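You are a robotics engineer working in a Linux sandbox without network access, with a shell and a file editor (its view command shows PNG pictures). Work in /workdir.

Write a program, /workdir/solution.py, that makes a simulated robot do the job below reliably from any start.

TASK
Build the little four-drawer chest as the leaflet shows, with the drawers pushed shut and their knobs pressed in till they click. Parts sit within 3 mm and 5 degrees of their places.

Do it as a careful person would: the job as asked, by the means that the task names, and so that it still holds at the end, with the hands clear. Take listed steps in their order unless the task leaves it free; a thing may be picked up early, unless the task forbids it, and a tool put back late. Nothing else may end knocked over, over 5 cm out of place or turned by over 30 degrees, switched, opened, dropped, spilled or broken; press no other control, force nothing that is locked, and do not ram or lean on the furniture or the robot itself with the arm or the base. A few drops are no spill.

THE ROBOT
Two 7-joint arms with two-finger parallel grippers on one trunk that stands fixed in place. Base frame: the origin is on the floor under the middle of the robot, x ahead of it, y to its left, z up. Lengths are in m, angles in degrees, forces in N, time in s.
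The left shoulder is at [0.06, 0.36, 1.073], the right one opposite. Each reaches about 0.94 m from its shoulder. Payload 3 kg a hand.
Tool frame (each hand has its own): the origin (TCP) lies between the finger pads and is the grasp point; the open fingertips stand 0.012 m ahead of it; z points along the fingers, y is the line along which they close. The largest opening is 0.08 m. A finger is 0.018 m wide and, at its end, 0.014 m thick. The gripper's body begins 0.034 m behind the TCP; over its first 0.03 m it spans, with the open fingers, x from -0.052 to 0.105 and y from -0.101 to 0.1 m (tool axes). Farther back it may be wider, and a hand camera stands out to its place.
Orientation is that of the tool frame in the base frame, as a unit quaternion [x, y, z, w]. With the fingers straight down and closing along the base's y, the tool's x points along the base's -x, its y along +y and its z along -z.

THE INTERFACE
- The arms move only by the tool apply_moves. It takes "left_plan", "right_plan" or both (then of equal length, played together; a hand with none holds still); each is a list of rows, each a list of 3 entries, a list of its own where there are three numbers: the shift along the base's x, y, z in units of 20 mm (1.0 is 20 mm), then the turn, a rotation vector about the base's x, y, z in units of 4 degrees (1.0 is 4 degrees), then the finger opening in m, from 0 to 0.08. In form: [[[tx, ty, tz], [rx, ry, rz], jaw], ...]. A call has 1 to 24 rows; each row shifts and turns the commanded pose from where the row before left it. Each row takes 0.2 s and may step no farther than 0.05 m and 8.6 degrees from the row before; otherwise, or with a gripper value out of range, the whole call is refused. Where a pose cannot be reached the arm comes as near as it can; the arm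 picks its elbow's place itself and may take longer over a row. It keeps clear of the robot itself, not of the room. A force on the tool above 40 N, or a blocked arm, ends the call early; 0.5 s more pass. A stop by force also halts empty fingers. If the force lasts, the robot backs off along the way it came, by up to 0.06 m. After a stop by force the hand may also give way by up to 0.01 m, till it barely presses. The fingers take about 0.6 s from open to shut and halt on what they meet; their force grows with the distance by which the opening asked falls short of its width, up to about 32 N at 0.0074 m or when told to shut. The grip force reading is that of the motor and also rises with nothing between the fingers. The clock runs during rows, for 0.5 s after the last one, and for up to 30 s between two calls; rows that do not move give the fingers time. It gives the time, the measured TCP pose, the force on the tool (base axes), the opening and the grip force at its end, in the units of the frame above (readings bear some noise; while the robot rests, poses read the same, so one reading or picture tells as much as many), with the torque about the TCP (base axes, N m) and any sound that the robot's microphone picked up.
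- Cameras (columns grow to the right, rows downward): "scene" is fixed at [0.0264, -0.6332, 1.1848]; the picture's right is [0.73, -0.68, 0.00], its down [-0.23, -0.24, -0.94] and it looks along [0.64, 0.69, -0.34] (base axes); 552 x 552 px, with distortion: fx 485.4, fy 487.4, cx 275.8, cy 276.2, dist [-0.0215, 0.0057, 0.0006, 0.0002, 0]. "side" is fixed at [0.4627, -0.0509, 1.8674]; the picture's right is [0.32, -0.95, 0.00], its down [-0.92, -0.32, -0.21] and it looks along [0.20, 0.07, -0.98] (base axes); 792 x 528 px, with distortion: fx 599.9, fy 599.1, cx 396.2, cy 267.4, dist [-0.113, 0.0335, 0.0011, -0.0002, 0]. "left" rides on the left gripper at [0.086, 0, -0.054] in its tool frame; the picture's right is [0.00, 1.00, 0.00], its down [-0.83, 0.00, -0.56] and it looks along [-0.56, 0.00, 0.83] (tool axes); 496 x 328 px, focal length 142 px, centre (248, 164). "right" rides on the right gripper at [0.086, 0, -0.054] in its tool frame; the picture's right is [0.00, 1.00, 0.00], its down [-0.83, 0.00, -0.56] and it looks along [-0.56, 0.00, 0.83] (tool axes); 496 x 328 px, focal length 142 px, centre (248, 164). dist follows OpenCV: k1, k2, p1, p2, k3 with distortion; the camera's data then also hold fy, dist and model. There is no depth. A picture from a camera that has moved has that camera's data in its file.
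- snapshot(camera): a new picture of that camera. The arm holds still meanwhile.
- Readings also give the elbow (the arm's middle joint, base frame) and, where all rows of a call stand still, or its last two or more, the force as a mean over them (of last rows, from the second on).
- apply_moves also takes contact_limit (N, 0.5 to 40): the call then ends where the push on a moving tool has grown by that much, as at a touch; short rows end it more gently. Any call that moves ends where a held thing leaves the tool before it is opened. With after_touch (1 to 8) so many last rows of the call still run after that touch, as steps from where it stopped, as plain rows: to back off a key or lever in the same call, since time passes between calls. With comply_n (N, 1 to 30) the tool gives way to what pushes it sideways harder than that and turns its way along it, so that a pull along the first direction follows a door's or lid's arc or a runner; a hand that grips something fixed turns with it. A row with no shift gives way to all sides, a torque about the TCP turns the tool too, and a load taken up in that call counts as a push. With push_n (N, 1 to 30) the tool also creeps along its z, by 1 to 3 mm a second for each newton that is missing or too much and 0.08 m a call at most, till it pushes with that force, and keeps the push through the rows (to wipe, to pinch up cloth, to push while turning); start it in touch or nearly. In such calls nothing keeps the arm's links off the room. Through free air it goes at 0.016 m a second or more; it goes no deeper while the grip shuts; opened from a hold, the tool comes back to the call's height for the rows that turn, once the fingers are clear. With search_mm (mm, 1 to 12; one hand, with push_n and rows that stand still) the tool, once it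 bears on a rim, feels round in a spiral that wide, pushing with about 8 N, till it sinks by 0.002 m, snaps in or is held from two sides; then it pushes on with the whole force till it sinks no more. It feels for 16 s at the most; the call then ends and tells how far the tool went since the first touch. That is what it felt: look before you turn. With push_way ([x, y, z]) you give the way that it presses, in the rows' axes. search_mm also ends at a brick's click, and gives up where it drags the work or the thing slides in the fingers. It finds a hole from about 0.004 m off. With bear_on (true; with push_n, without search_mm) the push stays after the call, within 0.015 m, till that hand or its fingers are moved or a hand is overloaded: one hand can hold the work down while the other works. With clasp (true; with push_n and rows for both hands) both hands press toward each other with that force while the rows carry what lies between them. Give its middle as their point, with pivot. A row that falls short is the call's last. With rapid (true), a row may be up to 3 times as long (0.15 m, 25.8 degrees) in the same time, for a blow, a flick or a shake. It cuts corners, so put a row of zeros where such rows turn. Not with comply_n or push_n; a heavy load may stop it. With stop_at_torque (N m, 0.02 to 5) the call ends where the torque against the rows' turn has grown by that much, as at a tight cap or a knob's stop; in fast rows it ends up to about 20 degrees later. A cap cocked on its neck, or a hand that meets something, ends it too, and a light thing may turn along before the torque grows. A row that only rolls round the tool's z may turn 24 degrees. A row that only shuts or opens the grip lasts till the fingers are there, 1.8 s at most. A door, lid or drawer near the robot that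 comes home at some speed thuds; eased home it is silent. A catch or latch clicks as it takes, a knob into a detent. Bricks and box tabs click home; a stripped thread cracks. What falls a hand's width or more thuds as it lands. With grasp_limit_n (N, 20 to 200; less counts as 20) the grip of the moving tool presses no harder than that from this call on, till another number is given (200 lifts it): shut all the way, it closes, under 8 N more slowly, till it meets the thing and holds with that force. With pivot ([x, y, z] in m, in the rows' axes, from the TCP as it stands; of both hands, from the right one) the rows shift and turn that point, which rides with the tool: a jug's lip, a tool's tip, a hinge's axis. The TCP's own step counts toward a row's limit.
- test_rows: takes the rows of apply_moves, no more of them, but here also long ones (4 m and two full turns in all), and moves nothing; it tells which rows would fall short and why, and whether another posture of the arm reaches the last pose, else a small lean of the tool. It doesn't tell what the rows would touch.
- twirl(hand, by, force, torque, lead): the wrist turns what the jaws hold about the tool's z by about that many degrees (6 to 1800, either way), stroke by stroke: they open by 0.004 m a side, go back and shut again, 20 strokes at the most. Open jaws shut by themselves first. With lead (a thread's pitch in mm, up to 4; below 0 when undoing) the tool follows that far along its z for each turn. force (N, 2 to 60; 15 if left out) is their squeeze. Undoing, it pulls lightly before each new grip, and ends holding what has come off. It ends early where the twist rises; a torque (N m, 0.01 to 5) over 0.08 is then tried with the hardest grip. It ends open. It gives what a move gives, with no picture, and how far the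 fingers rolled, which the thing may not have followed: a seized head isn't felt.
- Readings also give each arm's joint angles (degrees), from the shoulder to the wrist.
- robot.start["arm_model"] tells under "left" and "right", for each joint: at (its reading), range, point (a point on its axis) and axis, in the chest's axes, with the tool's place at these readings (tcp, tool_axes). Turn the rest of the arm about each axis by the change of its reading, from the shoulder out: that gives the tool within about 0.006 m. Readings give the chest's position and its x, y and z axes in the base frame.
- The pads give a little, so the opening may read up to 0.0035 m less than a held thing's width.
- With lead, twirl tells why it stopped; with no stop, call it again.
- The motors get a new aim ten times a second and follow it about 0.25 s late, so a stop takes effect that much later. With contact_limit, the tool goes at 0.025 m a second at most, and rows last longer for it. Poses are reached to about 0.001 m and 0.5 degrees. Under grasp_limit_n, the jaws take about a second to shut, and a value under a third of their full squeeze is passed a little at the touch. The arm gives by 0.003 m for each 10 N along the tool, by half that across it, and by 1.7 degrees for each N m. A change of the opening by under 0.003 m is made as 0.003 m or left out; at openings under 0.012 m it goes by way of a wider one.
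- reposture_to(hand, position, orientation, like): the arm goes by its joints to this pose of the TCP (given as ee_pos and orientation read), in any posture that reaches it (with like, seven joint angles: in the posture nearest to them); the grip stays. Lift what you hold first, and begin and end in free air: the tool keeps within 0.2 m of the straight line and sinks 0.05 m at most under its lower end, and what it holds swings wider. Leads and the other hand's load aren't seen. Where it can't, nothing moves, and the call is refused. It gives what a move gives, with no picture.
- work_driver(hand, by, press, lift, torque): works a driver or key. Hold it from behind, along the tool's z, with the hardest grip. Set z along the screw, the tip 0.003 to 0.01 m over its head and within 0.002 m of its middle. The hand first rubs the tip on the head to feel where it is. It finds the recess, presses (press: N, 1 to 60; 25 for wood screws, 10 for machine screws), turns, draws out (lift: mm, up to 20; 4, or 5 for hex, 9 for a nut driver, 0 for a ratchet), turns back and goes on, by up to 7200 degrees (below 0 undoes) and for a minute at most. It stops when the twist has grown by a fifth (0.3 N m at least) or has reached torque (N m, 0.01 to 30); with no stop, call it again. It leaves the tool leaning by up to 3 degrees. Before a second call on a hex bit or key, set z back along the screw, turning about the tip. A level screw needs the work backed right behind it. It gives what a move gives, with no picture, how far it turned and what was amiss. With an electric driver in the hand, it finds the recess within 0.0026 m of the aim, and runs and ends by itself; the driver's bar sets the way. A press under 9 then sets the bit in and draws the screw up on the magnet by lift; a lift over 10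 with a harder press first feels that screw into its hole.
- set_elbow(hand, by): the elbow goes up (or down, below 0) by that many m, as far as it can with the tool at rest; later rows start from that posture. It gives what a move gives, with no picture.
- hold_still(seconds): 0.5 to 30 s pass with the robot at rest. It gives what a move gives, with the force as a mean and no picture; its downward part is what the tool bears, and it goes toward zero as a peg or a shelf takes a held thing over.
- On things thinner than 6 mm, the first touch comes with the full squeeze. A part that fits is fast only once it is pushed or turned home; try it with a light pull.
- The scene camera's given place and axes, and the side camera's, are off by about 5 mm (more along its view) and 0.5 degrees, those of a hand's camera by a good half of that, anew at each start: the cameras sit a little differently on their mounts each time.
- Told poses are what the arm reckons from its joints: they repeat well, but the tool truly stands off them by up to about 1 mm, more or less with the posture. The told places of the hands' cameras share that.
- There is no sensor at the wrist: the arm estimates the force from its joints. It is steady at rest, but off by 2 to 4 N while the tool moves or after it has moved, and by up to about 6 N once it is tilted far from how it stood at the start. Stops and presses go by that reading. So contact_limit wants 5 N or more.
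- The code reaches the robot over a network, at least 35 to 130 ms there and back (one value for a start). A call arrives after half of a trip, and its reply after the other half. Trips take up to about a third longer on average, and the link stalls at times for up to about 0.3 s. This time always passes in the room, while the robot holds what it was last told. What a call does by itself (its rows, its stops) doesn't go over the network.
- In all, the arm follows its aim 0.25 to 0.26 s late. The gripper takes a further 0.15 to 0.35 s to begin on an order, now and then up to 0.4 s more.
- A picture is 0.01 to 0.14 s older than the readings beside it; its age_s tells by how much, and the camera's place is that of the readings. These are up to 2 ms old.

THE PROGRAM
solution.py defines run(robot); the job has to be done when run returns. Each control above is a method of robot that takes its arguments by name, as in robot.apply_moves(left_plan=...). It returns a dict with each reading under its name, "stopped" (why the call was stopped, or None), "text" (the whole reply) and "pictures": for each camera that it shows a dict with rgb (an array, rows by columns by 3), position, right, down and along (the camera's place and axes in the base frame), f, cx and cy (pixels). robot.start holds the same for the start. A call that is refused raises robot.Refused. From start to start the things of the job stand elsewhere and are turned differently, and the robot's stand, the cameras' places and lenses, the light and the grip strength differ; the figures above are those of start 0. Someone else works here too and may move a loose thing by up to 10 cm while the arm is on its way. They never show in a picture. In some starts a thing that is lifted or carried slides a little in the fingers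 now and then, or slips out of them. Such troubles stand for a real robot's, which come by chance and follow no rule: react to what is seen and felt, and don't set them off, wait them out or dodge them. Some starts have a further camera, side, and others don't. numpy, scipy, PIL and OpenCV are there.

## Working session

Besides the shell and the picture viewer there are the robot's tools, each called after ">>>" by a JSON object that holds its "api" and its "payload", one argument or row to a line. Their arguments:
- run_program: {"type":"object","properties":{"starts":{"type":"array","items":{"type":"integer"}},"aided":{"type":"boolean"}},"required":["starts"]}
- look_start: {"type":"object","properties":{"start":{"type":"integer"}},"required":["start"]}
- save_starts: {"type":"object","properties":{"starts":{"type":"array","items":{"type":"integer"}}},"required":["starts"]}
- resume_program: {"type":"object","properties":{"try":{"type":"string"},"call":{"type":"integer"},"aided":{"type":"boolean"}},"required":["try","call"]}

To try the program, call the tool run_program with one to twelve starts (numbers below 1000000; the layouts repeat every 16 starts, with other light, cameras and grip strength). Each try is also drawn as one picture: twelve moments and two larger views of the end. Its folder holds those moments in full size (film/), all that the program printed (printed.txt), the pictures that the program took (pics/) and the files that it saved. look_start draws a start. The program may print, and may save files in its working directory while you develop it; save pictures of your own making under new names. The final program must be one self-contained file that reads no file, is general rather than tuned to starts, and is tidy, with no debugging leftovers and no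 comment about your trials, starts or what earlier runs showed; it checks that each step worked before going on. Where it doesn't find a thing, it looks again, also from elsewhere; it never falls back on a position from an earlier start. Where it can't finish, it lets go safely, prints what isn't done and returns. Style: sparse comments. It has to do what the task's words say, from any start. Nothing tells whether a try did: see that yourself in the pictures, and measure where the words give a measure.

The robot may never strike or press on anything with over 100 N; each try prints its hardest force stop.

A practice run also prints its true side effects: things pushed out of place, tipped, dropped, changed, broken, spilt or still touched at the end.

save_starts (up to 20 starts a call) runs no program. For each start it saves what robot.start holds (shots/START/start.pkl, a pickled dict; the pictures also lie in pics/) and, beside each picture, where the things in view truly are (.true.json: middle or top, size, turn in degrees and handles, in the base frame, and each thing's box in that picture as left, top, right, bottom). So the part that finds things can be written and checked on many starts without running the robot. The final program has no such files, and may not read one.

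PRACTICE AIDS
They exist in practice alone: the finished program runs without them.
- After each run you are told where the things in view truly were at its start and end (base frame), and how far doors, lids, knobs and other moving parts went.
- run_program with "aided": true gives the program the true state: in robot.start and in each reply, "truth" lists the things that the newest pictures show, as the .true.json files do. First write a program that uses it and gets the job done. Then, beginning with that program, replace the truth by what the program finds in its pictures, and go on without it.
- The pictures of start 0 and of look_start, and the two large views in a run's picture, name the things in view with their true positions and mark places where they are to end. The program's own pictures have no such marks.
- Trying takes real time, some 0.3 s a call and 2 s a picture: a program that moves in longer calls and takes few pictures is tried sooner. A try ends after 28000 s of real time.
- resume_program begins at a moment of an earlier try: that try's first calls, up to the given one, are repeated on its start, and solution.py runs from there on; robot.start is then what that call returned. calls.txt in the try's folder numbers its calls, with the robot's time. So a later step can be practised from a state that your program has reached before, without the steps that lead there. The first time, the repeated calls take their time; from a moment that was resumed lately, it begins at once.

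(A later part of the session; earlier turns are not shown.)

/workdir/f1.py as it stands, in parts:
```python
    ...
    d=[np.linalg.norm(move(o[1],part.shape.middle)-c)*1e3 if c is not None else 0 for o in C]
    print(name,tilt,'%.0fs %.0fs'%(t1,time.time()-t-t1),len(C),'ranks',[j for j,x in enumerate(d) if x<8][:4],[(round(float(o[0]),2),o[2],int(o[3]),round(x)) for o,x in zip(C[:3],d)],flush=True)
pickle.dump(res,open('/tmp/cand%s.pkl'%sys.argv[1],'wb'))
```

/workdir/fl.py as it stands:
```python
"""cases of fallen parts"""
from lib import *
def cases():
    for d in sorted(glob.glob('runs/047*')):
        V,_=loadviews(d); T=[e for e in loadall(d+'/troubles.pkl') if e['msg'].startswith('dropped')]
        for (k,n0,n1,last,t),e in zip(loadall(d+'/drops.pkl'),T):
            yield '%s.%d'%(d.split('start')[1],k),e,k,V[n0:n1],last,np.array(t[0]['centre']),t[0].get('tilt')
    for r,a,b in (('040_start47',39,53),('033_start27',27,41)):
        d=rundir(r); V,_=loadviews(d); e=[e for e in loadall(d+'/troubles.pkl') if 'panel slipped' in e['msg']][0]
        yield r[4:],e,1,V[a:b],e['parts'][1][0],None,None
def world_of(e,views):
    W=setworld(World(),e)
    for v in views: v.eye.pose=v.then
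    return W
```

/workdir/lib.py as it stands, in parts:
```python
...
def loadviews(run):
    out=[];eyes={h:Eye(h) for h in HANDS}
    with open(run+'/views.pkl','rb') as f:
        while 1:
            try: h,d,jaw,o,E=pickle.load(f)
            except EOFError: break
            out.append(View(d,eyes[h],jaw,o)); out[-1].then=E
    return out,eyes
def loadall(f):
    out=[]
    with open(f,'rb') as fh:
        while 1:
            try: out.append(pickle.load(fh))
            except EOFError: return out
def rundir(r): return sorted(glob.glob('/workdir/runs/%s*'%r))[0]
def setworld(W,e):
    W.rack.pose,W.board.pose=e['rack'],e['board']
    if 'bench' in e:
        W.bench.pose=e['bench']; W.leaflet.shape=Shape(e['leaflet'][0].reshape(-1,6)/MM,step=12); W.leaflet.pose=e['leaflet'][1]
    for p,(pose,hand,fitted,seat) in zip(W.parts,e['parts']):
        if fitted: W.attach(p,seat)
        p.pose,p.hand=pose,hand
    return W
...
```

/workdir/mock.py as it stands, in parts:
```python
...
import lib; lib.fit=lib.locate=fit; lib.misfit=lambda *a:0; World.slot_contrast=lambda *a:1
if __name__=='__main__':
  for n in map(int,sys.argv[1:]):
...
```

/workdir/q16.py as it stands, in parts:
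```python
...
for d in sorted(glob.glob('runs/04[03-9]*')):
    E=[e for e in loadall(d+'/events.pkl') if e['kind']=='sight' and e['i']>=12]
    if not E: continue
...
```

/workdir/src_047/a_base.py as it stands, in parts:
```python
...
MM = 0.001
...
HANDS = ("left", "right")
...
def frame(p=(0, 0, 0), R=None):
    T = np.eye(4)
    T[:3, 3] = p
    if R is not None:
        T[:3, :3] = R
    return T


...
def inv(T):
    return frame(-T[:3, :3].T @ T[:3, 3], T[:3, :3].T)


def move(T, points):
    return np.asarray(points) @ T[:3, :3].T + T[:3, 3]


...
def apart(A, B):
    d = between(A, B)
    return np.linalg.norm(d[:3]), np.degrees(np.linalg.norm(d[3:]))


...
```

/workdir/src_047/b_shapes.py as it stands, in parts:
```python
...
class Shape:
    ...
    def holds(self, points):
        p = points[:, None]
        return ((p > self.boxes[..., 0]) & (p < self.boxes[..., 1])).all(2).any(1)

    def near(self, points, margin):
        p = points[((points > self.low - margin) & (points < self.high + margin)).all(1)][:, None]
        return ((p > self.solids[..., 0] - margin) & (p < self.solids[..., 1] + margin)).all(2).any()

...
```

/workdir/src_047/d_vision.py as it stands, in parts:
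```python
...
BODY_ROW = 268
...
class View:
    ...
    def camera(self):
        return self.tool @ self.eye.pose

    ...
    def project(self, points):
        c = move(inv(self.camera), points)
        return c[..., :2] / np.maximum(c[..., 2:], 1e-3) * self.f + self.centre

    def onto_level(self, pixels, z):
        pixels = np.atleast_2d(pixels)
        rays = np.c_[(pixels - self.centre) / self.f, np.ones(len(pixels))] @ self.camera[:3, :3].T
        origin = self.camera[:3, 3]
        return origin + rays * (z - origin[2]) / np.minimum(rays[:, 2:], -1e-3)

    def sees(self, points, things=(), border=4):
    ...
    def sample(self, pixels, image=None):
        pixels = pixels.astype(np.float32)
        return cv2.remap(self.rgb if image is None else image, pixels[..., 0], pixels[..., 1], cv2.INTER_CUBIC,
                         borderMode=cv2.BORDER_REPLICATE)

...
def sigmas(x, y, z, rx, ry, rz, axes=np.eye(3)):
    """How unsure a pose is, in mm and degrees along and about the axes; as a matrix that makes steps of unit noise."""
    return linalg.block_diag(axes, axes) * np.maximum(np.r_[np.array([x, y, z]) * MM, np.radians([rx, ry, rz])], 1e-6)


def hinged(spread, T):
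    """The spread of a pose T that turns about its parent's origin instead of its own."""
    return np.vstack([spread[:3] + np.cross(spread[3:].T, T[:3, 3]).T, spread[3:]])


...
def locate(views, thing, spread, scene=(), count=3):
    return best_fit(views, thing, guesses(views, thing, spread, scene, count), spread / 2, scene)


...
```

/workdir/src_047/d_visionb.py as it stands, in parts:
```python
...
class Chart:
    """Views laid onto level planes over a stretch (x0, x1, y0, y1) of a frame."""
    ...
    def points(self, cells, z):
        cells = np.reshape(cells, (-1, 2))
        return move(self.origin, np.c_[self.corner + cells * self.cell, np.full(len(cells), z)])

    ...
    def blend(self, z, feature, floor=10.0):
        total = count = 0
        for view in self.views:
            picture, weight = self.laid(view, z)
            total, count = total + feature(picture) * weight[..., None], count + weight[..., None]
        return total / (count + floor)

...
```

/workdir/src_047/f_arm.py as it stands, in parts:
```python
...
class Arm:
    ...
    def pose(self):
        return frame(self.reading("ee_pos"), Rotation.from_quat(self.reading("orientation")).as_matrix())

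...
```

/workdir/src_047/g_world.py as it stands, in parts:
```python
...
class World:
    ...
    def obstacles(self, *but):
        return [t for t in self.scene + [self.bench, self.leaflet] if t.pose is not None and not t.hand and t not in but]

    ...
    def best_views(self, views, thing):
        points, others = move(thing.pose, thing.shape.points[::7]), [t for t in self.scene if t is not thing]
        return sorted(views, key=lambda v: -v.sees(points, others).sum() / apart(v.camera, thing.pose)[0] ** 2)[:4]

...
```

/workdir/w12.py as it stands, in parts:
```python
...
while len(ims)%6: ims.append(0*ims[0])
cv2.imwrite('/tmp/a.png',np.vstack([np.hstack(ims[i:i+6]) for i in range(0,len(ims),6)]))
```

```bash
cd /workdir; cat > f2.py <<'EOF'
from fl import *
import time,sys
def tones(rgb):
    r, g, b = np.moveaxis(np.log(np.maximum(rgb, 0) + 8), -1, 0)
    return np.ravel_multi_index(np.array([(g - 2) / 0.2, (r - b + 0.4) / 0.06, (2 * g - r - b + 0.4) / 0.04], int), (24,)*3, mode="clip")
def spread_of(bins):
    h=ndimage.gaussian_filter(np.bincount(bins.ravel(), minlength=24**3).reshape(24,24,24).astype(np.float32),(1.5,1,1)).ravel()
    return h/(h.sum()+1e-6)
def inner(shape,n=200):
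    p=np.random.default_rng(0).uniform(shape.low,shape.high,(8*n,3))
    return p[shape.holds(p)][:n]
def palette(views,part,scene):
    pts=move(part.pose,inner(part.shape)); others=[t for t in scene if t is not part]
    own=np.concatenate([tones(v.sample(v.project(pts)[None]))[0][v.sees(pts,others)] for v in views])
    a,b=spread_of(own),spread_of(np.array([tones(v.rgb[:BODY_ROW:2,::2]) for v in views]))
    return a/(a+b+1e-5)
def allcases():
    ds={d.split('start')[1]:d for d in glob.glob('runs/047*')}; cache={}
    for name,e,k,views,last,c,tilt in cases():
        d=ds[name.split('.')[0]] if '.' in name else glob.glob('runs/*'+name)[-1] if 0 else (ds[name.split('.')[0]] if '.' in name else rundir({'start47':'040_start47','start27':'033_start27'}[name]))
        if d not in cache:
            V,_=loadviews(d); e0=loadall(d+'/events.pkl')[0]; cache={d:(V[4:min(15,e0['n'])],e0)}
        yield name,e,k,views,last,c,tilt,cache[d]
if __name__=='__main__':
  ims=[]
  for name,e,k,views,last,c,tilt,(SV,e0) in allcases():
    W0=setworld(World(),e0)
    for v in SV: v.eye.pose=e['eyes'][HANDS.index(v.eye.hand)]
    P=palette(SV,W0.parts[k],W0.scene)
    W=world_of(e,views); c=c if c is not None else last[:3,3]
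    def q(v):
        u=v.project(c[None])[0]; return np.hypot(*(u-(248,130)))/142*0.15+np.linalg.norm(v.camera[:3,3]-c)
    v=sorted(views,key=q)[1]; L=P[tones(v.rgb)]
    im=np.vstack([np.clip(255*(v.rgb/255)**0.7,0,255)[:268,::-1,::-1][::-1],np.dstack([L*255]*3)[:268,::-1][::-1]]).astype(np.uint8)
    im=cv2.resize(im,None,fx=0.55,fy=0.55,interpolation=cv2.INTER_AREA); cv2.putText(im,name+v.eye.hand[0],(4,16),0,0.55,(0,255,255),1); ims.append(im)
  while len(ims)%7: ims.append(0*ims[0])
  cv2.imwrite('/tmp/a.png',np.vstack([np.hstack(ims[i:i+7]) for i in range(0,len(ims),7)]))
EOF
export OMP_NUM_THREADS=1; time python3 f2.py
```

```text
real	0m7.343s
user	0m5.278s
sys	0m1.570s
```

View /tmp/a.png

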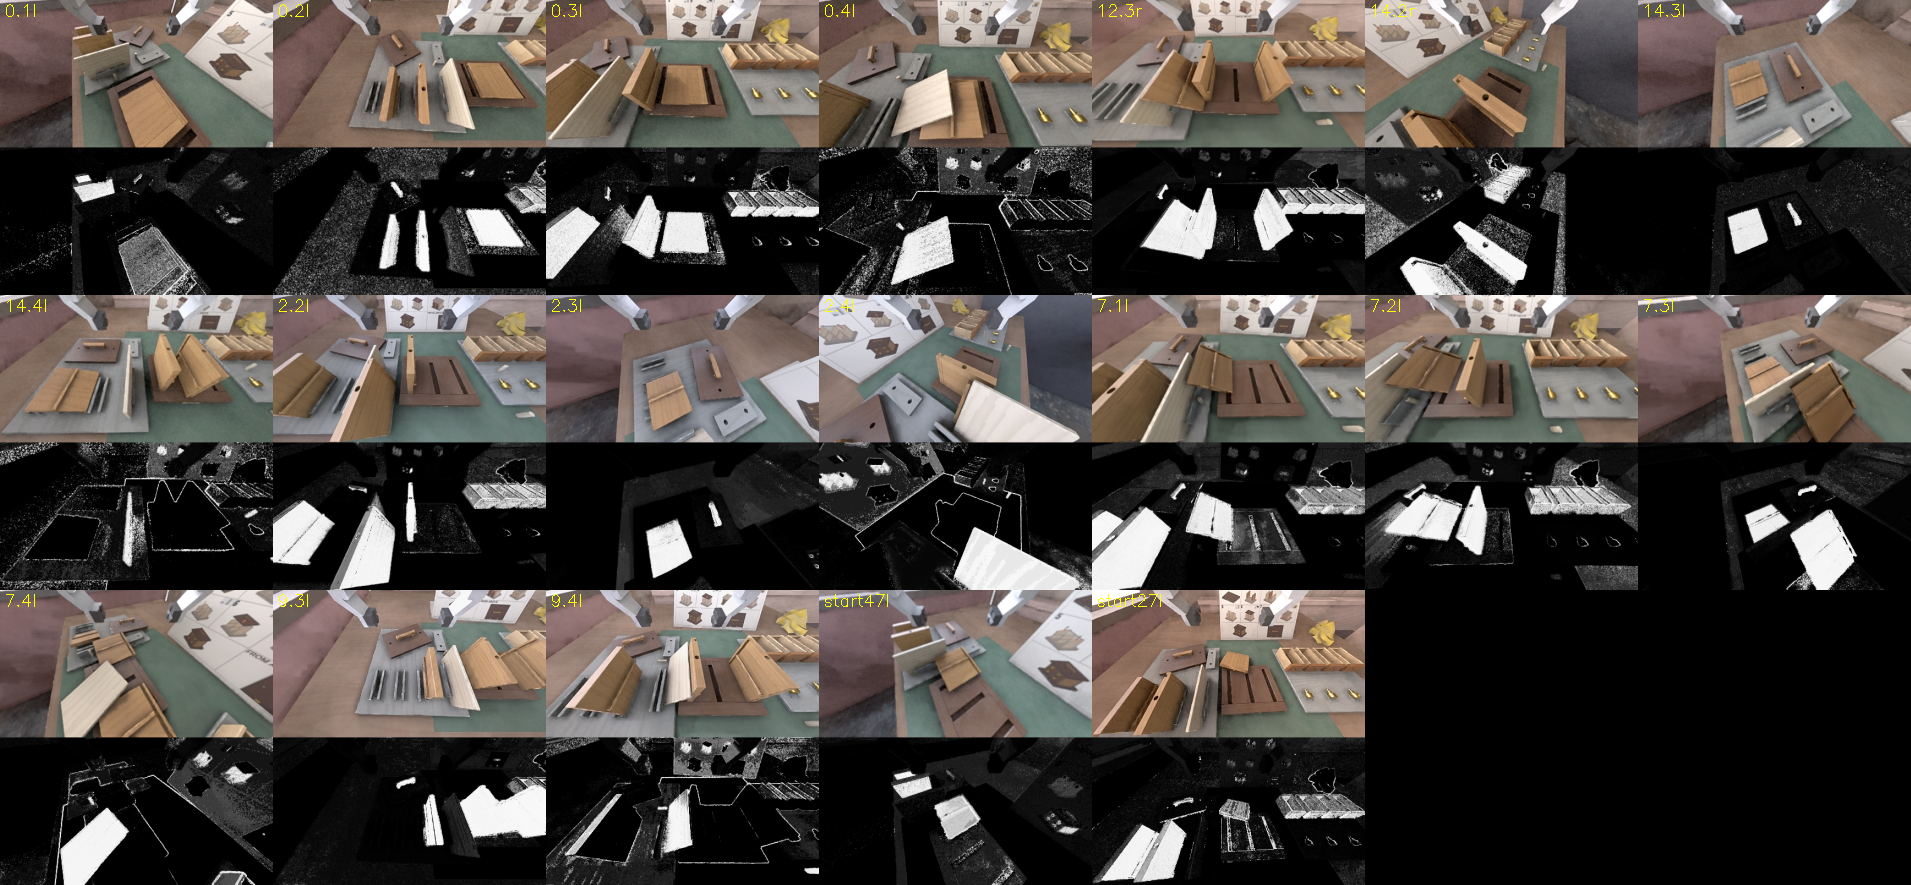

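```bash
cd /workdir; cat > f3.py <<'EOF'
from f2 import *
def volume(W,views,part,P):
    chart=Chart(views,W.bench.pose,(-0.04,0.42,-0.56,0.56),4*MM,[t for t in W.scene if t is not part])
    return chart,np.dstack([chart.blend(z,lambda pic:P[tones(pic)][...,None]) for z in np.arange(0.002,0.17,0.004)])
def tumbles(W,views,part,P,last,count=3):
    chart,V=volume(W,views,part,P); rng=np.random.default_rng(0)
    pts=inner(part.shape,80)-part.shape.middle; T=inv(W.bench.pose)@last@frame(part.shape.middle)
    n=20000
    x=np.c_[T[:2,3]+rng.normal(0,0.05,(n,2)),rng.uniform(0.01,0.1,n),rng.normal(0,(0.9,0.9,0.4),(n,3))]
    def score(x):
        p=pts@(Rotation.from_rotvec(x[:,3:]).as_matrix()@T[:3,:3]).transpose(0,2,1)+x[:,None,:3]
        return ndimage.map_coordinates(V,((p-np.r_[chart.corner,0.002])/0.004).T,order=1).mean(0)
    s=score(x); keep=np.argsort(-s)[:300]; x,s=x[keep],s[keep]
    for size in np.geomspace(0.012,0.001,80):
        y=x+rng.normal(0,size,x.shape)*(1,1,1,15,15,15); t=score(y)
        x[t>s],s=y[t>s],np.maximum(s,t)
    out=[]
    while len(out)<count and s.max()>0:
        b=x[s.argmax()]; X=frame(b[:3],Rotation.from_rotvec(b[3:]).as_matrix()@T[:3,:3]); out.append((s.max(),W.bench.pose@X@frame(-part.shape.middle)))
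        s[np.linalg.norm(x[:,:3]-b[:3],axis=1)<0.015]=-1
    return out
def variants(shape,T):
    size=shape.high-shape.low
    return [T@frame(shape.middle,R)@frame(-shape.middle) for R in Rotation.create_group('O').as_matrix() if np.abs(np.abs(R@size)-size).max()<0.015]
if __name__=='__main__':
  res={}; known={}; prev=None
  for i,(name,e,k,views,last,c,tilt,(SV,e0)) in enumerate(allcases()):
    run=name.split('.')[0]
    if (run in('0','14','9','start47'))!=int(sys.argv[1]): continue
    if run!=prev: known={}
    prev=run
    W0=setworld(World(),e0)
    for v in SV: v.eye.pose=e['eyes'][HANDS.index(v.eye.hand)]
    P=palette(SV,W0.parts[k],W0.scene)
    W=world_of(e,views); part=W.parts[k]; part.pose=None; t=time.time()
    for j,T in known.items(): W.parts[j].pose=T
    C=tumbles(W,views,part,P,last); t1=time.time()-t
    out=[]
    for s,T in C:
        if s<0.8*C[0][0]: continue
        for X in variants(part.shape,T):
            a=apart(last,X)[1]
            if a>135: continue
            part.pose=X; vs=W.best_views(views,part)
            locate(vs,part,hinged(sigmas(5,5,5,0,0,0),np.eye(4))+sigmas(0,0,0,4,4,4),W.scene,2)
            out.append((part.match-a/900,part.match,part.count,a,s,part.pose))
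    out.sort(key=lambda o:-o[0]); T=out[0][-1]; known[k]=T; res[name]=T
    err=lambda T:np.linalg.norm(move(T,part.shape.middle)-c)*1e3 if c is not None else 0
    print(name,tilt,'%.0fs %.0fs'%(t1,time.time()-t-t1),[(round(float(s),2),round(err(T))) for s,T in C],'|',['m%.2f n%d a%.0f e%.1f t%.0f'%(o[1],o[2],o[3],err(o[5]),np.degrees(np.arccos(o[5][2,2]))) for o in out[:3]],flush=True)
  pickle.dump(res,open('/tmp/res%s.pkl'%sys.argv[1],'wb'))
EOF
export OMP_NUM_THREADS=1; time (python3 f3.py 0 > /tmp/o0 2>&1 & python3 f3.py 1 > /tmp/o1 2>&1; wait); cat /tmp/o0 /tmp/o1
```

```text
12.3 37 3s 3s [(0.9, 5), (0.89, 20), (0.87, 23)] | ['m0.28 n930 a47 e24.5 t16', 'm0.26 n597 a24 e22.6 t18', 'm0.23 n760 a24 e6.0 t6']
2.2 17 3s 3s [(0.88, 3), (0.82, 20), (0.81, 17)] | ['m0.90 n1011 a11 e0.5 t16', 'm0.73 n953 a92 e1.9 t90', 'm0.72 n980 a89 e1.0 t90']
2.3 90 3s 3s [(0.88, 163), (0.87, 154), (0.87, 170)] | ['m0.56 n741 a92 e159.4 t90', 'm0.55 n729 a92 e159.2 t91', 'm0.46 n553 a23 e160.3 t24']
2.4 90 3s 2s [(0.71, 17), (0.67, 18), (0.65, 7)] | ['m0.50 n436 a95 e4.7 t92', 'm0.42 n432 a60 e18.4 t33', 'm0.48 n507 a121 e10.3 t85']
7.1 56 3s 3s [(0.87, 4), (0.84, 19), (0.82, 20)] | ['m0.44 n1357 a43 e3.6 t47', 'm0.30 n1342 a95 e4.5 t89', 'm0.23 n1302 a40 e22.0 t24']
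7.2 0 3s 3s [(0.93, 3), (0.92, 13), (0.89, 18)] | ['m0.81 n1457 a3 e0.5 t0', 'm0.48 n1199 a92 e1.1 t90', 'm0.45 n1303 a88 e1.5 t90']
7.3 73 3s 5s [(0.87, 9), (0.87, 7), (0.85, 24)] | ['m0.88 n1081 a78 e1.4 t72', 'm0.78 n1053 a60 e1.4 t71', 'm0.66 n1025 a102 e2.9 t103']
7.4 99 3s 2s [(0.91, 9), (0.86, 21), (0.86, 42)] | ['m0.47 n710 a92 e3.1 t76', 'm0.47 n684 a118 e10.3 t98', 'm0.20 n674 a85 e18.2 t69']
start27 None 4s 5s [(0.56, 0), (0.55, 0), (0.54, 0)] | ['m0.76 n1133 a126 e0.0 t110', 'm0.75 n1116 a127 e0.0 t70', 'm0.63 n1071 a87 e0.0 t91']
0.1 90 3s 6s [(0.54, 12), (0.5, 21), (0.49, 29)] | ['m0.58 n715 a93 e3.0 t95', 'm0.57 n1145 a87 e5.7 t89', 'm0.59 n710 a121 e1.1 t86']
0.2 0 3s 3s [(0.88, 28), (0.88, 15), (0.88, 2)] | ['m0.89 n898 a2 e0.8 t0', 'm0.72 n852 a88 e1.3 t90', 'm0.66 n857 a92 e1.3 t90']
0.3 0 3s 5s [(0.88, 85), (0.87, 4), (0.87, 40)] | ['m0.57 n1033 a8 e2.4 t4', 'm0.46 n1281 a96 e5.3 t93', 'm0.43 n1058 a71 e84.4 t76']
0.4 85 3s 2s [(0.84, 13), (0.81, 42), (0.81, 19)] | ['m0.47 n567 a91 e22.6 t71', 'm0.44 n408 a67 e6.3 t69', 'm0.49 n568 a127 e22.6 t71']
14.2 0 3s 3s [(0.91, 11), (0.9, 5), (0.85, 23)] | ['m0.76 n1192 a5 e1.7 t1', 'm0.63 n1145 a94 e2.0 t91', 'm0.51 n1194 a3 e5.9 t3']
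14.3 74 3s 5s [(0.85, 21), (0.84, 2), (0.83, 33)] | ['m0.92 n933 a66 e2.4 t72', 'm0.65 n931 a114 e1.7 t109', 'm0.36 n867 a107 e7.7 t92']
14.4 0 3s 2s [(0.79, 6), (0.73, 28), (0.71, 44)] | ['m0.70 n987 a11 e0.8 t1', 'm0.34 n921 a95 e48.3 t90', 'm0.32 n1022 a88 e49.2 t85']
9.3 0 3s 3s [(0.89, 4), (0.87, 15), (0.85, 20)] | ['m0.82 n814 a3 e1.1 t1', 'm0.54 n795 a2 e11.2 t0', 'm0.57 n1133 a88 e8.2 t90']
9.4 36 3s 2s [(0.79, 6), (0.76, 38), (0.75, 30)] | ['m0.45 n638 a33 e5.9 t20', 'm0.41 n817 a89 e27.8 t88', 'm0.31 n734 a96 e26.9 t93']
start47 None 4s 6s [(0.77, 0), (0.77, 0), (0.75, 0)] | ['m0.51 n667 a89 e0.0 t92', 'm0.54 n631 a124 e0.0 t97', 'm0.45 n1062 a92 e0.0 t87']
real	1m11.207s
user	2m2.590s
sys	0m3.835s
```

```bash
cd /workdir; python3 - <<'EOF'
s=open('f3.py').read()
s=s.replace("pts=inner(part.shape,80)-part.shape.middle;","sh=part.shape; k=rng.choice(len(sh.points),60); pts=np.vstack([inner(sh,40),sh.points[k]-0.002*sh.outward[k],sh.points[k]+float(sys.argv[3])*MM*sh.outward[k]])-sh.middle; w=np.r_[np.ones(100)/100,-np.ones(60)/60*float(sys.argv[2])];")
s=s.replace("return ndimage.map_coordinates(V,((p-np.r_[chart.corner,0.002])/0.004).T,order=1).mean(0)","return w@ndimage.map_coordinates(V,((p-np.r_[chart.corner,0.002])/0.004).T,order=1)")
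s=s.replace("out.append((part.match-a/900","locate(vs,part,sigmas(3,3,3,2,2,2),W.scene,1); out.append((part.match-a/900")
s=s.replace("hinged(sigmas(5,5,5,0,0,0),np.eye(4))+sigmas(0,0,0,4,4,4)","sigmas(5,5,5,4,4,4)")
open('f3.py','w').write(s)
EOF
export OMP_NUM_THREADS=1; time (python3 f3.py 0 0.7 5 > /tmp/o0 2>&1 & python3 f3.py 1 0.7 5 > /tmp/o1 2>&1; wait); cat /tmp/o0 /tmp/o1
```

```text
12.3 37 3s 5s [(0.64, 179), (0.55, 19), (0.54, 50)] | ['m0.75 n541 a3 e46.6 t1', 'm0.72 n477 a6 e177.1 t0', 'm0.57 n1184 a92 e50.3 t90']
2.2 17 3s 5s [(0.54, 4), (0.49, 90), (0.46, 21)] | ['m0.90 n1011 a11 e0.5 t16', 'm0.83 n969 a91 e0.9 t90', 'm0.75 n966 a90 e1.2 t90']
2.3 90 3s 6s [(0.59, 3), (0.55, 154), (0.54, 187)] | ['m0.88 n906 a5 e182.9 t5', 'm0.95 n979 a76 e0.9 t88', 'm0.59 n540 a20 e155.7 t26']
2.4 90 3s 3s [(0.45, 5), (0.43, 46), (0.42, 23)] | ['m0.41 n721 a84 e24.1 t62', 'm0.41 n722 a130 e24.1 t62', 'm0.38 n762 a119 e22.0 t122']
7.1 56 3s 8s [(0.48, 20), (0.46, 42), (0.45, 6)] | ['m0.80 n1182 a48 e0.2 t56', 'm0.50 n939 a132 e2.1 t132', 'm0.41 n1348 a97 e2.7 t91']
7.2 0 3s 3s [(0.58, 3), (0.52, 15), (0.46, 34)] | ['m0.81 n1458 a3 e0.5 t0', 'm0.51 n1207 a88 e1.3 t90', 'm0.36 n1396 a3 e12.3 t3']
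7.3 73 3s 6s [(0.69, 11), (0.61, 7), (0.51, 21)] | ['m0.88 n1080 a81 e1.3 t73', 'm0.85 n1046 a64 e1.4 t72', 'm0.46 n980 a99 e3.1 t98']
7.4 99 3s 3s [(0.6, 15), (0.58, 2), (0.53, 33)] | ['m0.61 n752 a95 e4.6 t82', 'm0.54 n684 a115 e5.4 t97', 'm0.40 n543 a86 e35.4 t79']
start27 None 4s 9s [(0.34, 0), (0.33, 0), (0.3, 0)] | ['m0.96 n1099 a95 e0.0 t88', 'm0.82 n1129 a121 e0.0 t110', 'm0.78 n1107 a90 e0.0 t91']
0.1 90 3s 9s [(0.37, 3), (0.32, 17), (0.32, 22)] | ['m0.87 n787 a92 e1.1 t90', 'm0.71 n729 a118 e0.4 t91', 'm0.71 n812 a124 e0.2 t88']
0.2 0 3s 5s [(0.62, 1), (0.54, 18), (0.51, 23)] | ['m0.89 n897 a2 e0.9 t0', 'm0.71 n863 a90 e1.2 t90', 'm0.43 n838 a8 e9.8 t2']
0.3 0 3s 8s [(0.58, 5), (0.57, 84), (0.52, 50)] | ['m0.89 n1029 a2 e0.8 t0', 'm0.60 n1303 a90 e6.7 t89', 'm0.58 n1311 a90 e6.1 t91']
0.4 85 3s 3s [(0.65, 6), (0.56, 15), (0.54, 21)] | ['m0.89 n292 a89 e2.5 t87', 'm0.82 n361 a94 e0.9 t96', 'm0.59 n510 a97 e10.5 t93']
14.2 0 3s 5s [(0.58, 3), (0.51, 17), (0.5, 20)] | ['m0.86 n1170 a8 e1.4 t0', 'm0.60 n971 a82 e1.9 t89', 'm0.42 n1163 a5 e11.6 t2']
14.3 74 3s 6s [(0.63, 7), (0.53, 34), (0.52, 45)] | ['m0.48 n1022 a87 e3.5 t91', 'm0.45 n1024 a95 e2.4 t86', 'm0.29 n564 a31 e31.4 t4']
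14.4 0 3s 1s [(0.56, 1), (0.49, 16), (0.44, 21)] | ['m0.81 n995 a11 e1.5 t1', 'm0.43 n977 a10 e8.0 t1']
9.3 0 3s 5s [(0.67, 11), (0.62, 8), (0.59, 139)] | ['m0.88 n861 a3 e138.2 t1', 'm0.86 n811 a3 e1.1 t1', 'm0.82 n813 a4 e1.2 t1']
9.4 36 3s 2s [(0.58, 4), (0.47, 33), (0.46, 30)] | ['m0.50 n398 a43 e5.3 t28', 'm0.35 n714 a93 e26.9 t93', 'm0.26 n757 a91 e28.0 t92']
start47 None 4s 7s [(0.48, 0), (0.43, 0), (0.41, 0)] | ['m0.49 n1252 a104 e0.0 t99', 'm0.36 n649 a77 e0.0 t74', 'm0.40 n718 a121 e0.0 t95']
real	1m27.864s
user	2m41.771s
sys	0m4.447s
```

```bash
cd /workdir; cat > f3.py <<'EOF'
from f2 import *
def tumbles(W,views,part,P,last,count=3):
    chart=Chart(views,W.bench.pose,(-0.04,0.42,-0.56,0.56),4*MM,[t for t in W.scene if t is not part])
    V=np.dstack([chart.blend(z,lambda pic:P[tones(pic)][...,None]) for z in np.arange(0.002,0.17,0.004)]); rng=np.random.default_rng(0)
    sh=part.shape; k=rng.choice(len(sh.points),60); pts=np.vstack([inner(sh,40),sh.points[k]-0.002*sh.outward[k],sh.points[k]+0.005*sh.outward[k]])-sh.middle; w=np.r_[np.ones(100)/100,-np.ones(60)/60*float(sys.argv[2])]
    T=inv(W.bench.pose)@last@frame(part.shape.middle)
    n=20000
    x=np.c_[T[:2,3]+rng.normal(0,0.05,(n,2)),rng.uniform(0.01,0.1,n),rng.normal(0,(0.9,0.9,0.4),(n,3))]
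    def score(x):
        p=pts@(Rotation.from_rotvec(x[:,3:]).as_matrix()@T[:3,:3]).transpose(0,2,1)+x[:,None,:3]
        return w@ndimage.map_coordinates(V,((p-np.r_[chart.corner,0.002])/0.004).T,order=1)
    s=score(x); keep=np.argsort(-s)[:300]; x,s=x[keep],s[keep]
    for size in np.geomspace(0.01,0.001,250):
        y=x+rng.normal(0,size,x.shape)*(1,1,1,15,15,15); t=score(y)
        x[t>s],s=y[t>s],np.maximum(s,t)
    out=[]
    while len(out)<count and s.max()>0:
        b=x[s.argmax()]; X=W.bench.pose@frame(b[:3],Rotation.from_rotvec(b[3:]).as_matrix()@T[:3,:3])@frame(-part.shape.middle)
        if not any(t.shape.near(move(inv(t.pose)@X,inner(sh,100)*0.7+0.3*sh.middle),0) for t in W.obstacles(part,W.leaflet)): out.append((s.max(),X))
        s[np.linalg.norm(x[:,:3]-b[:3],axis=1)<0.008]=-1
    return out
def variants(shape,T):
    size=shape.high-shape.low
    return [T@frame(shape.middle,R)@frame(-shape.middle) for R in Rotation.create_group('O').as_matrix() if np.abs(np.abs(R@size)-size).max()<0.015]
def about(spread,T,p):
    return hinged(spread,frame(-T[:3,:3]@p))
if __name__=='__main__':
  res={}; known={}; prev=None
  for i,(name,e,k,views,last,c,tilt,(SV,e0)) in enumerate(allcases()):
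    run=name.split('.')[0]
    if (run in('0','14','9','start47'))!=int(sys.argv[1]): continue
    if run!=prev: known={}
    prev=run
    W0=setworld(World(),e0)
    for v in SV: v.eye.pose=e['eyes'][HANDS.index(v.eye.hand)]
    P=palette(SV,W0.parts[k],W0.scene)
    W=world_of(e,views); part=W.parts[k]; part.pose=None; t=time.time()
    for j,T in known.items(): W.parts[j].pose=T
    C=tumbles(W,views,part,P,last); t1=time.time()-t
    poses=[T for s,T in C]; out=[]
    for size in (5,4,2):
        for X in [X for T in poses for X in variants(part.shape,T)]:
            a=apart(last,X)[1]
            if a>135: continue
            part.pose=X; vs=W.best_views(views,part)
            locate(vs,part,about(sigmas(*[size]*6),X,part.shape.middle),W.scene,2)
            out.append((part.match-a/900,part.match,part.count,a,0,part.pose))
        out.sort(key=lambda o:-o[0]); poses=[out[0][-1]]
    T=out[0][-1]; known[k]=T; res[name]=T
    err=lambda T:np.linalg.norm(move(T,part.shape.middle)-c)*1e3 if c is not None else 0
    out=out[:1]+[o for o in out if apart(o[5],T)[1]>20][:1]
    print(name,tilt,'%.0fs %.0fs'%(t1,time.time()-t-t1),[(round(float(s),2),round(err(T))) for s,T in C],'|',['m%.2f n%d a%.0f e%.1f t%.0f'%(o[1],o[2],o[3],err(o[5]),np.degrees(np.arccos(o[5][2,2]))) for o in out[:3]],flush=True)
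  pickle.dump(res,open('/tmp/res%s.pkl'%sys.argv[1],'wb'))
EOF
export OMP_NUM_THREADS=1; time (python3 f3.py 0 0.7 > /tmp/o0 2>&1 & python3 f3.py 1 0.7 > /tmp/o1 2>&1; wait); cat /tmp/o0 /tmp/o1
```

```text
12.3 37 4s 4s [(0.57, 18), (0.56, 22), (0.54, 22)] | ['m0.47 n794 a33 e11.4 t31', 'm0.27 n746 a8 e24.3 t11']
2.2 17 4s 4s [(0.55, 3), (0.48, 11), (0.47, 23)] | ['m0.92 n1011 a11 e0.5 t16', 'm0.84 n969 a91 e0.9 t90']
2.3 90 3s 4s [(0.56, 154), (0.51, 158), (0.51, 25)] | ['m0.79 n484 a21 e157.9 t25', 'm0.54 n772 a92 e161.2 t91']
2.4 90 4s 2s [(0.38, 36), (0.34, 73), (0.33, 61)] | ['m0.41 n786 a69 e30.2 t35', 'm0.41 n786 a124 e30.2 t35']
7.1 56 3s 6s [(0.48, 19), (0.47, 12), (0.47, 10)] | ['m0.80 n1182 a55 e0.2 t56', 'm0.82 n787 a124 e6.0 t124']
7.2 0 4s 5s [(0.58, 3), (0.53, 8), (0.53, 18)] | ['m0.81 n1457 a1 e0.5 t0', 'm0.52 n1232 a89 e2.1 t90']
7.3 73 4s 6s [(0.54, 20), (0.53, 42), (0.51, 15)] | ['m0.39 n1078 a64 e0.4 t67', 'm0.41 n1251 a116 e1.5 t114']
7.4 99 3s 3s [(0.61, 11), (0.52, 36), (0.5, 35)] | ['m0.62 n487 a91 e9.5 t71', 'm0.58 n488 a132 e9.1 t108']
start27 None 4s 8s [(0.4, 0), (0.38, 0), (0.35, 0)] | ['m0.95 n1099 a95 e0.0 t89', 'm0.84 n1128 a123 e0.0 t110']
0.1 90 3s 9s [(0.4, 6), (0.34, 14), (0.34, 17)] | ['m0.90 n751 a92 e1.2 t89', 'm0.79 n763 a119 e0.5 t89']
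0.2 0 4s 4s [(0.62, 1), (0.58, 10), (0.56, 19)] | ['m0.90 n897 a1 e0.9 t0', 'm0.76 n858 a90 e1.2 t90']
0.3 0 4s 5s [(0.58, 4), (0.56, 86), (0.53, 7)] | ['m0.91 n1029 a1 e0.8 t0', 'm0.58 n1283 a90 e6.4 t91']
0.4 85 3s 2s [(0.54, 40), (0.45, 39), (0.45, 66)] | ['m0.39 n833 a13 e47.4 t7', 'm0.24 n737 a65 e37.0 t10']
14.2 0 3s 5s [(0.59, 4), (0.53, 17), (0.53, 6)] | ['m0.85 n1170 a1 e1.4 t0', 'm0.64 n1142 a91 e2.0 t91']
14.3 74 4s 4s [(0.53, 45), (0.52, 40), (0.51, 39)] | ['m0.41 n675 a12 e36.4 t17', 'm0.36 n1200 a92 e36.0 t91']
14.4 0 3s 1s [(0.5, 15), (0.47, 11), (0.47, 25)] | ['m0.56 n1168 a17 e10.6 t14']
9.3 0 3s 4s [(0.64, 11), (0.63, 3), (0.56, 10)] | ['m0.93 n754 a1 e1.3 t0', 'm0.55 n1150 a89 e2.7 t93']
9.4 36 3s 1s [(0.6, 4), (0.57, 10), (0.52, 13)] | ['m0.91 n442 a48 e0.7 t36', 'm0.39 n1156 a44 e15.1 t7']
start47 None 4s 7s [(0.44, 0), (0.44, 0), (0.42, 0)] | ['m0.37 n703 a65 e0.0 t63', 'm0.36 n884 a111 e0.0 t90']
real	1m23.303s
user	2m35.474s
sys	0m4.050s
```

```bash
cd /workdir; python3 - <<'EOF'
s=open('f3.py').read()
a=s.index("    chart=Chart"); b=s.index("    sh=part.shape")
s=s[:a]+'''    others=[t for t in W.scene if t is not part]; maps=[]
    for view in views:
        px=np.mgrid[0.5:328:2,0.5:496:2][::-1].reshape(2,-1).T
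        free=view.sees(view.onto_level(px,W.level+0.024),others).reshape(164,248).astype(np.float32)
        m=copy.copy(view); m.rgb=np.minimum(P[tones(view.rgb)],float(sys.argv[3])+cv2.erode(cv2.resize(free,(496,328)),np.ones((5,5)))); maps.append(m)
    chart=Chart(maps,W.bench.pose,(-0.04,0.42,-0.56,0.56),4*MM,others)
    V=np.dstack([chart.blend(z,lambda pic:pic[...,None]) for z in np.arange(0.002,0.17,0.004)]); rng=np.random.default_rng(0)
'''+s[b:]
s=s.replace('''    n=20000
    x=np.c_[T[:2,3]+rng.normal(0,0.05,(n,2)),rng.uniform(0.01,0.1,n),rng.normal(0,(0.9,0.9,0.4),(n,3))]
''','''    n=40000
    cells=np.argwhere(V>0.2); spots=cells*0.004+np.r_[chart.corner,0.002]; odds=V[tuple(cells.T)]**4*np.exp(-np.linalg.norm(spots[:,:2]-T[:2,3],axis=1)/0.06)
    e=np.c_[rng.laplace(0,25,n),rng.uniform(-110,110,n),rng.normal(0,20,n)]
    x=np.c_[spots[rng.choice(len(spots),n,p=odds/odds.sum())],Rotation.from_euler('xyz',e,degrees=True).as_rotvec()@T[:3,:3].T]
''')
open('f3.py','w').write(s)
EOF
export OMP_NUM_THREADS=1; time (python3 f3.py 0 0.7 0.4 > /tmp/o0 2>&1 & python3 f3.py 1 0.7 0.4 > /tmp/o1 2>&1; wait); cat /tmp/o0 /tmp/o1
```

```text
12.3 37 5s 5s [(0.52, 19), (0.5, 22), (0.5, 15)] | ['m0.41 n654 a7 e21.1 t12', 'm0.39 n750 a91 e25.4 t94']
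2.2 17 5s 4s [(0.5, 3), (0.46, 8), (0.43, 11)] | ['m0.90 n1012 a16 e0.5 t17', 'm0.84 n969 a91 e0.9 t90']
2.3 90 5s 4s [(0.52, 36), (0.49, 157), (0.49, 48)] | ['m0.50 n573 a18 e161.0 t18', 'm0.43 n795 a90 e157.5 t91']
2.4 90 5s 4s [(0.25, 56), (0.25, 55), (0.24, 374)] | ['m0.49 n395 a77 e373.6 t78', 'm0.48 n394 a122 e371.9 t102']
7.1 56 5s 5s [(0.47, 20), (0.46, 12), (0.45, 10)] | ['m0.80 n1183 a50 e0.2 t56', 'm0.79 n789 a124 e5.5 t124']
7.2 0 4s 4s [(0.58, 2), (0.52, 7), (0.52, 16)] | ['m0.81 n1457 a1 e0.5 t0', 'm0.51 n1178 a90 e1.2 t89']
7.3 73 4s 4s [(0.52, 40), (0.46, 24), (0.46, 37)] | ['m0.29 n634 a5 e31.6 t2', 'm0.22 n1117 a47 e24.0 t46']
7.4 99 5s 3s [(0.56, 22), (0.52, 36), (0.51, 50)] | ['m0.18 n593 a87 e22.3 t23', 'm0.18 n684 a95 e19.3 t20']
start27 None 6s 8s [(0.41, 0), (0.36, 0), (0.35, 0)] | ['m0.95 n1099 a94 e0.0 t89', 'm0.84 n1127 a124 e0.0 t110']
0.1 90 5s 9s [(0.4, 4), (0.37, 19), (0.35, 12)] | ['m0.93 n751 a90 e1.2 t89', 'm0.80 n765 a119 e0.5 t89']
0.2 0 5s 4s [(0.53, 2), (0.49, 17), (0.47, 8)] | ['m0.89 n897 a1 e0.9 t0', 'm0.76 n864 a90 e1.2 t90']
0.3 0 5s 4s [(0.57, 5), (0.54, 6), (0.52, 11)] | ['m0.90 n1029 a1 e0.8 t0', 'm0.51 n1361 a89 e8.3 t88']
0.4 85 5s 2s [(0.5, 41), (0.42, 41), (0.42, 55)] | ['m0.41 n629 a27 e31.2 t22', 'm0.38 n478 a108 e58.3 t87']
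14.2 0 4s 4s [(0.56, 3), (0.52, 11), (0.52, 12)] | ['m0.85 n1170 a0 e1.4 t0', 'm0.64 n1142 a90 e2.1 t90']
14.3 74 4s 4s [(0.52, 44), (0.49, 41), (0.48, 43)] | ['m0.32 n552 a4 e45.0 t7', 'm0.35 n919 a95 e49.0 t95']
14.4 0 5s 2s [(0.48, 2), (0.45, 12), (0.42, 23)] | ['m0.81 n994 a10 e1.5 t1', 'm0.36 n869 a97 e20.1 t91']
9.3 0 5s 4s [(0.56, 10), (0.55, 3), (0.54, 18)] | ['m0.94 n751 a1 e1.3 t0', 'm0.56 n1003 a87 e6.5 t90']
9.4 36 5s 1s [(0.54, 5), (0.54, 8), (0.47, 13)] | ['m0.62 n449 a43 e2.4 t31', 'm0.35 n937 a42 e16.4 t8']
start47 None 6s 8s [(0.44, 0), (0.43, 0), (0.41, 0)] | ['m0.77 n1150 a80 e0.0 t81', 'm0.79 n779 a100 e0.0 t99']
real	1m34.701s
user	2m52.945s
sys	0m6.923s
```

```bash
cd /workdir; sed -i 's/if not any(t.shape.near(move(inv(t.pose)@X,inner(sh,100)\*0.7+0.3\*sh.middle),0) for t in W.obstacles(part,W.leaflet))/if not any(t.shape.holds(move(inv(t.pose)@X,inner(sh,100))).mean()>0.2 for t in W.obstacles(part,W.leaflet))/' f3.py
export OMP_NUM_THREADS=1; time (python3 f3.py 0 0.7 0.4 > /tmp/o0 2>&1 & python3 f3.py 1 0.7 0.4 > /tmp/o1 2>&1; wait); cat /tmp/o0 /tmp/o1
```

```text
12.3 37 4s 4s [(0.52, 19), (0.5, 22), (0.5, 15)] | ['m0.41 n654 a7 e21.1 t12', 'm0.39 n750 a91 e25.4 t94']
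2.2 17 4s 4s [(0.5, 3), (0.46, 8), (0.43, 11)] | ['m0.90 n1012 a16 e0.5 t17', 'm0.84 n969 a91 e0.9 t90']
2.3 90 4s 7s [(0.57, 6), (0.53, 3), (0.52, 36)] | ['m0.98 n970 a75 e0.9 t89', 'm0.84 n815 a91 e0.9 t88']
2.4 90 5s 4s [(0.46, 14), (0.39, 33), (0.38, 17)] | ['m0.53 n681 a98 e15.7 t90', 'm0.53 n681 a107 e15.7 t90']
7.1 56 4s 6s [(0.49, 44), (0.47, 20), (0.46, 18)] | ['m0.60 n1066 a62 e5.1 t61', 'm0.61 n653 a134 e12.0 t87']
7.2 0 4s 4s [(0.58, 3), (0.52, 15), (0.51, 8)] | ['m0.81 n1457 a1 e0.5 t0', 'm0.51 n1178 a90 e1.2 t89']
7.3 73 4s 7s [(0.64, 11), (0.56, 3), (0.53, 6)] | ['m0.87 n1080 a73 e1.4 t72', 'm0.72 n1124 a100 e2.2 t105']
7.4 99 4s 4s [(0.53, 59), (0.53, 38), (0.53, 40)] | ['m0.32 n544 a120 e58.8 t90', 'm0.31 n727 a119 e59.5 t93']
start27 None 5s 7s [(0.41, 0), (0.37, 0), (0.36, 0)] | ['m0.95 n1099 a94 e0.0 t89', 'm0.84 n1127 a124 e0.0 t110']
0.1 90 5s 8s [(0.4, 4), (0.37, 19), (0.35, 12)] | ['m0.93 n751 a90 e1.2 t89', 'm0.80 n765 a119 e0.5 t89']
0.2 0 4s 4s [(0.53, 2), (0.49, 17), (0.47, 8)] | ['m0.89 n897 a1 e0.9 t0', 'm0.76 n864 a90 e1.2 t90']
0.3 0 4s 4s [(0.57, 5), (0.54, 6), (0.52, 11)] | ['m0.90 n1029 a1 e0.8 t0', 'm0.51 n1361 a89 e8.3 t88']
0.4 85 4s 2s [(0.5, 44), (0.5, 41), (0.47, 48)] | ['m0.37 n946 a28 e49.0 t25', 'm0.30 n844 a65 e45.8 t58']
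14.2 0 4s 4s [(0.56, 3), (0.52, 11), (0.52, 12)] | ['m0.85 n1170 a0 e1.4 t0', 'm0.64 n1142 a90 e2.1 t90']
14.3 74 4s 7s [(0.58, 13), (0.56, 3), (0.52, 44)] | ['m0.96 n943 a73 e2.0 t74', 'm0.77 n860 a107 e2.6 t104']
14.4 0 4s 2s [(0.48, 2), (0.45, 12), (0.42, 22)] | ['m0.82 n995 a10 e1.5 t1', 'm0.33 n877 a87 e16.6 t87']
9.3 0 4s 4s [(0.56, 12), (0.56, 10), (0.55, 3)] | ['m0.94 n751 a1 e1.3 t0', 'm0.56 n1003 a87 e6.5 t90']
9.4 36 4s 1s [(0.54, 5), (0.54, 8), (0.47, 13)] | ['m0.62 n449 a43 e2.4 t31', 'm0.35 n937 a42 e16.4 t8']
start47 None 5s 8s [(0.51, 0), (0.49, 0), (0.44, 0)] | ['m0.77 n1150 a80 e0.0 t81', 'm0.79 n779 a100 e0.0 t99']
real	1m30.983s
user	2m52.451s
sys	0m5.857s
```

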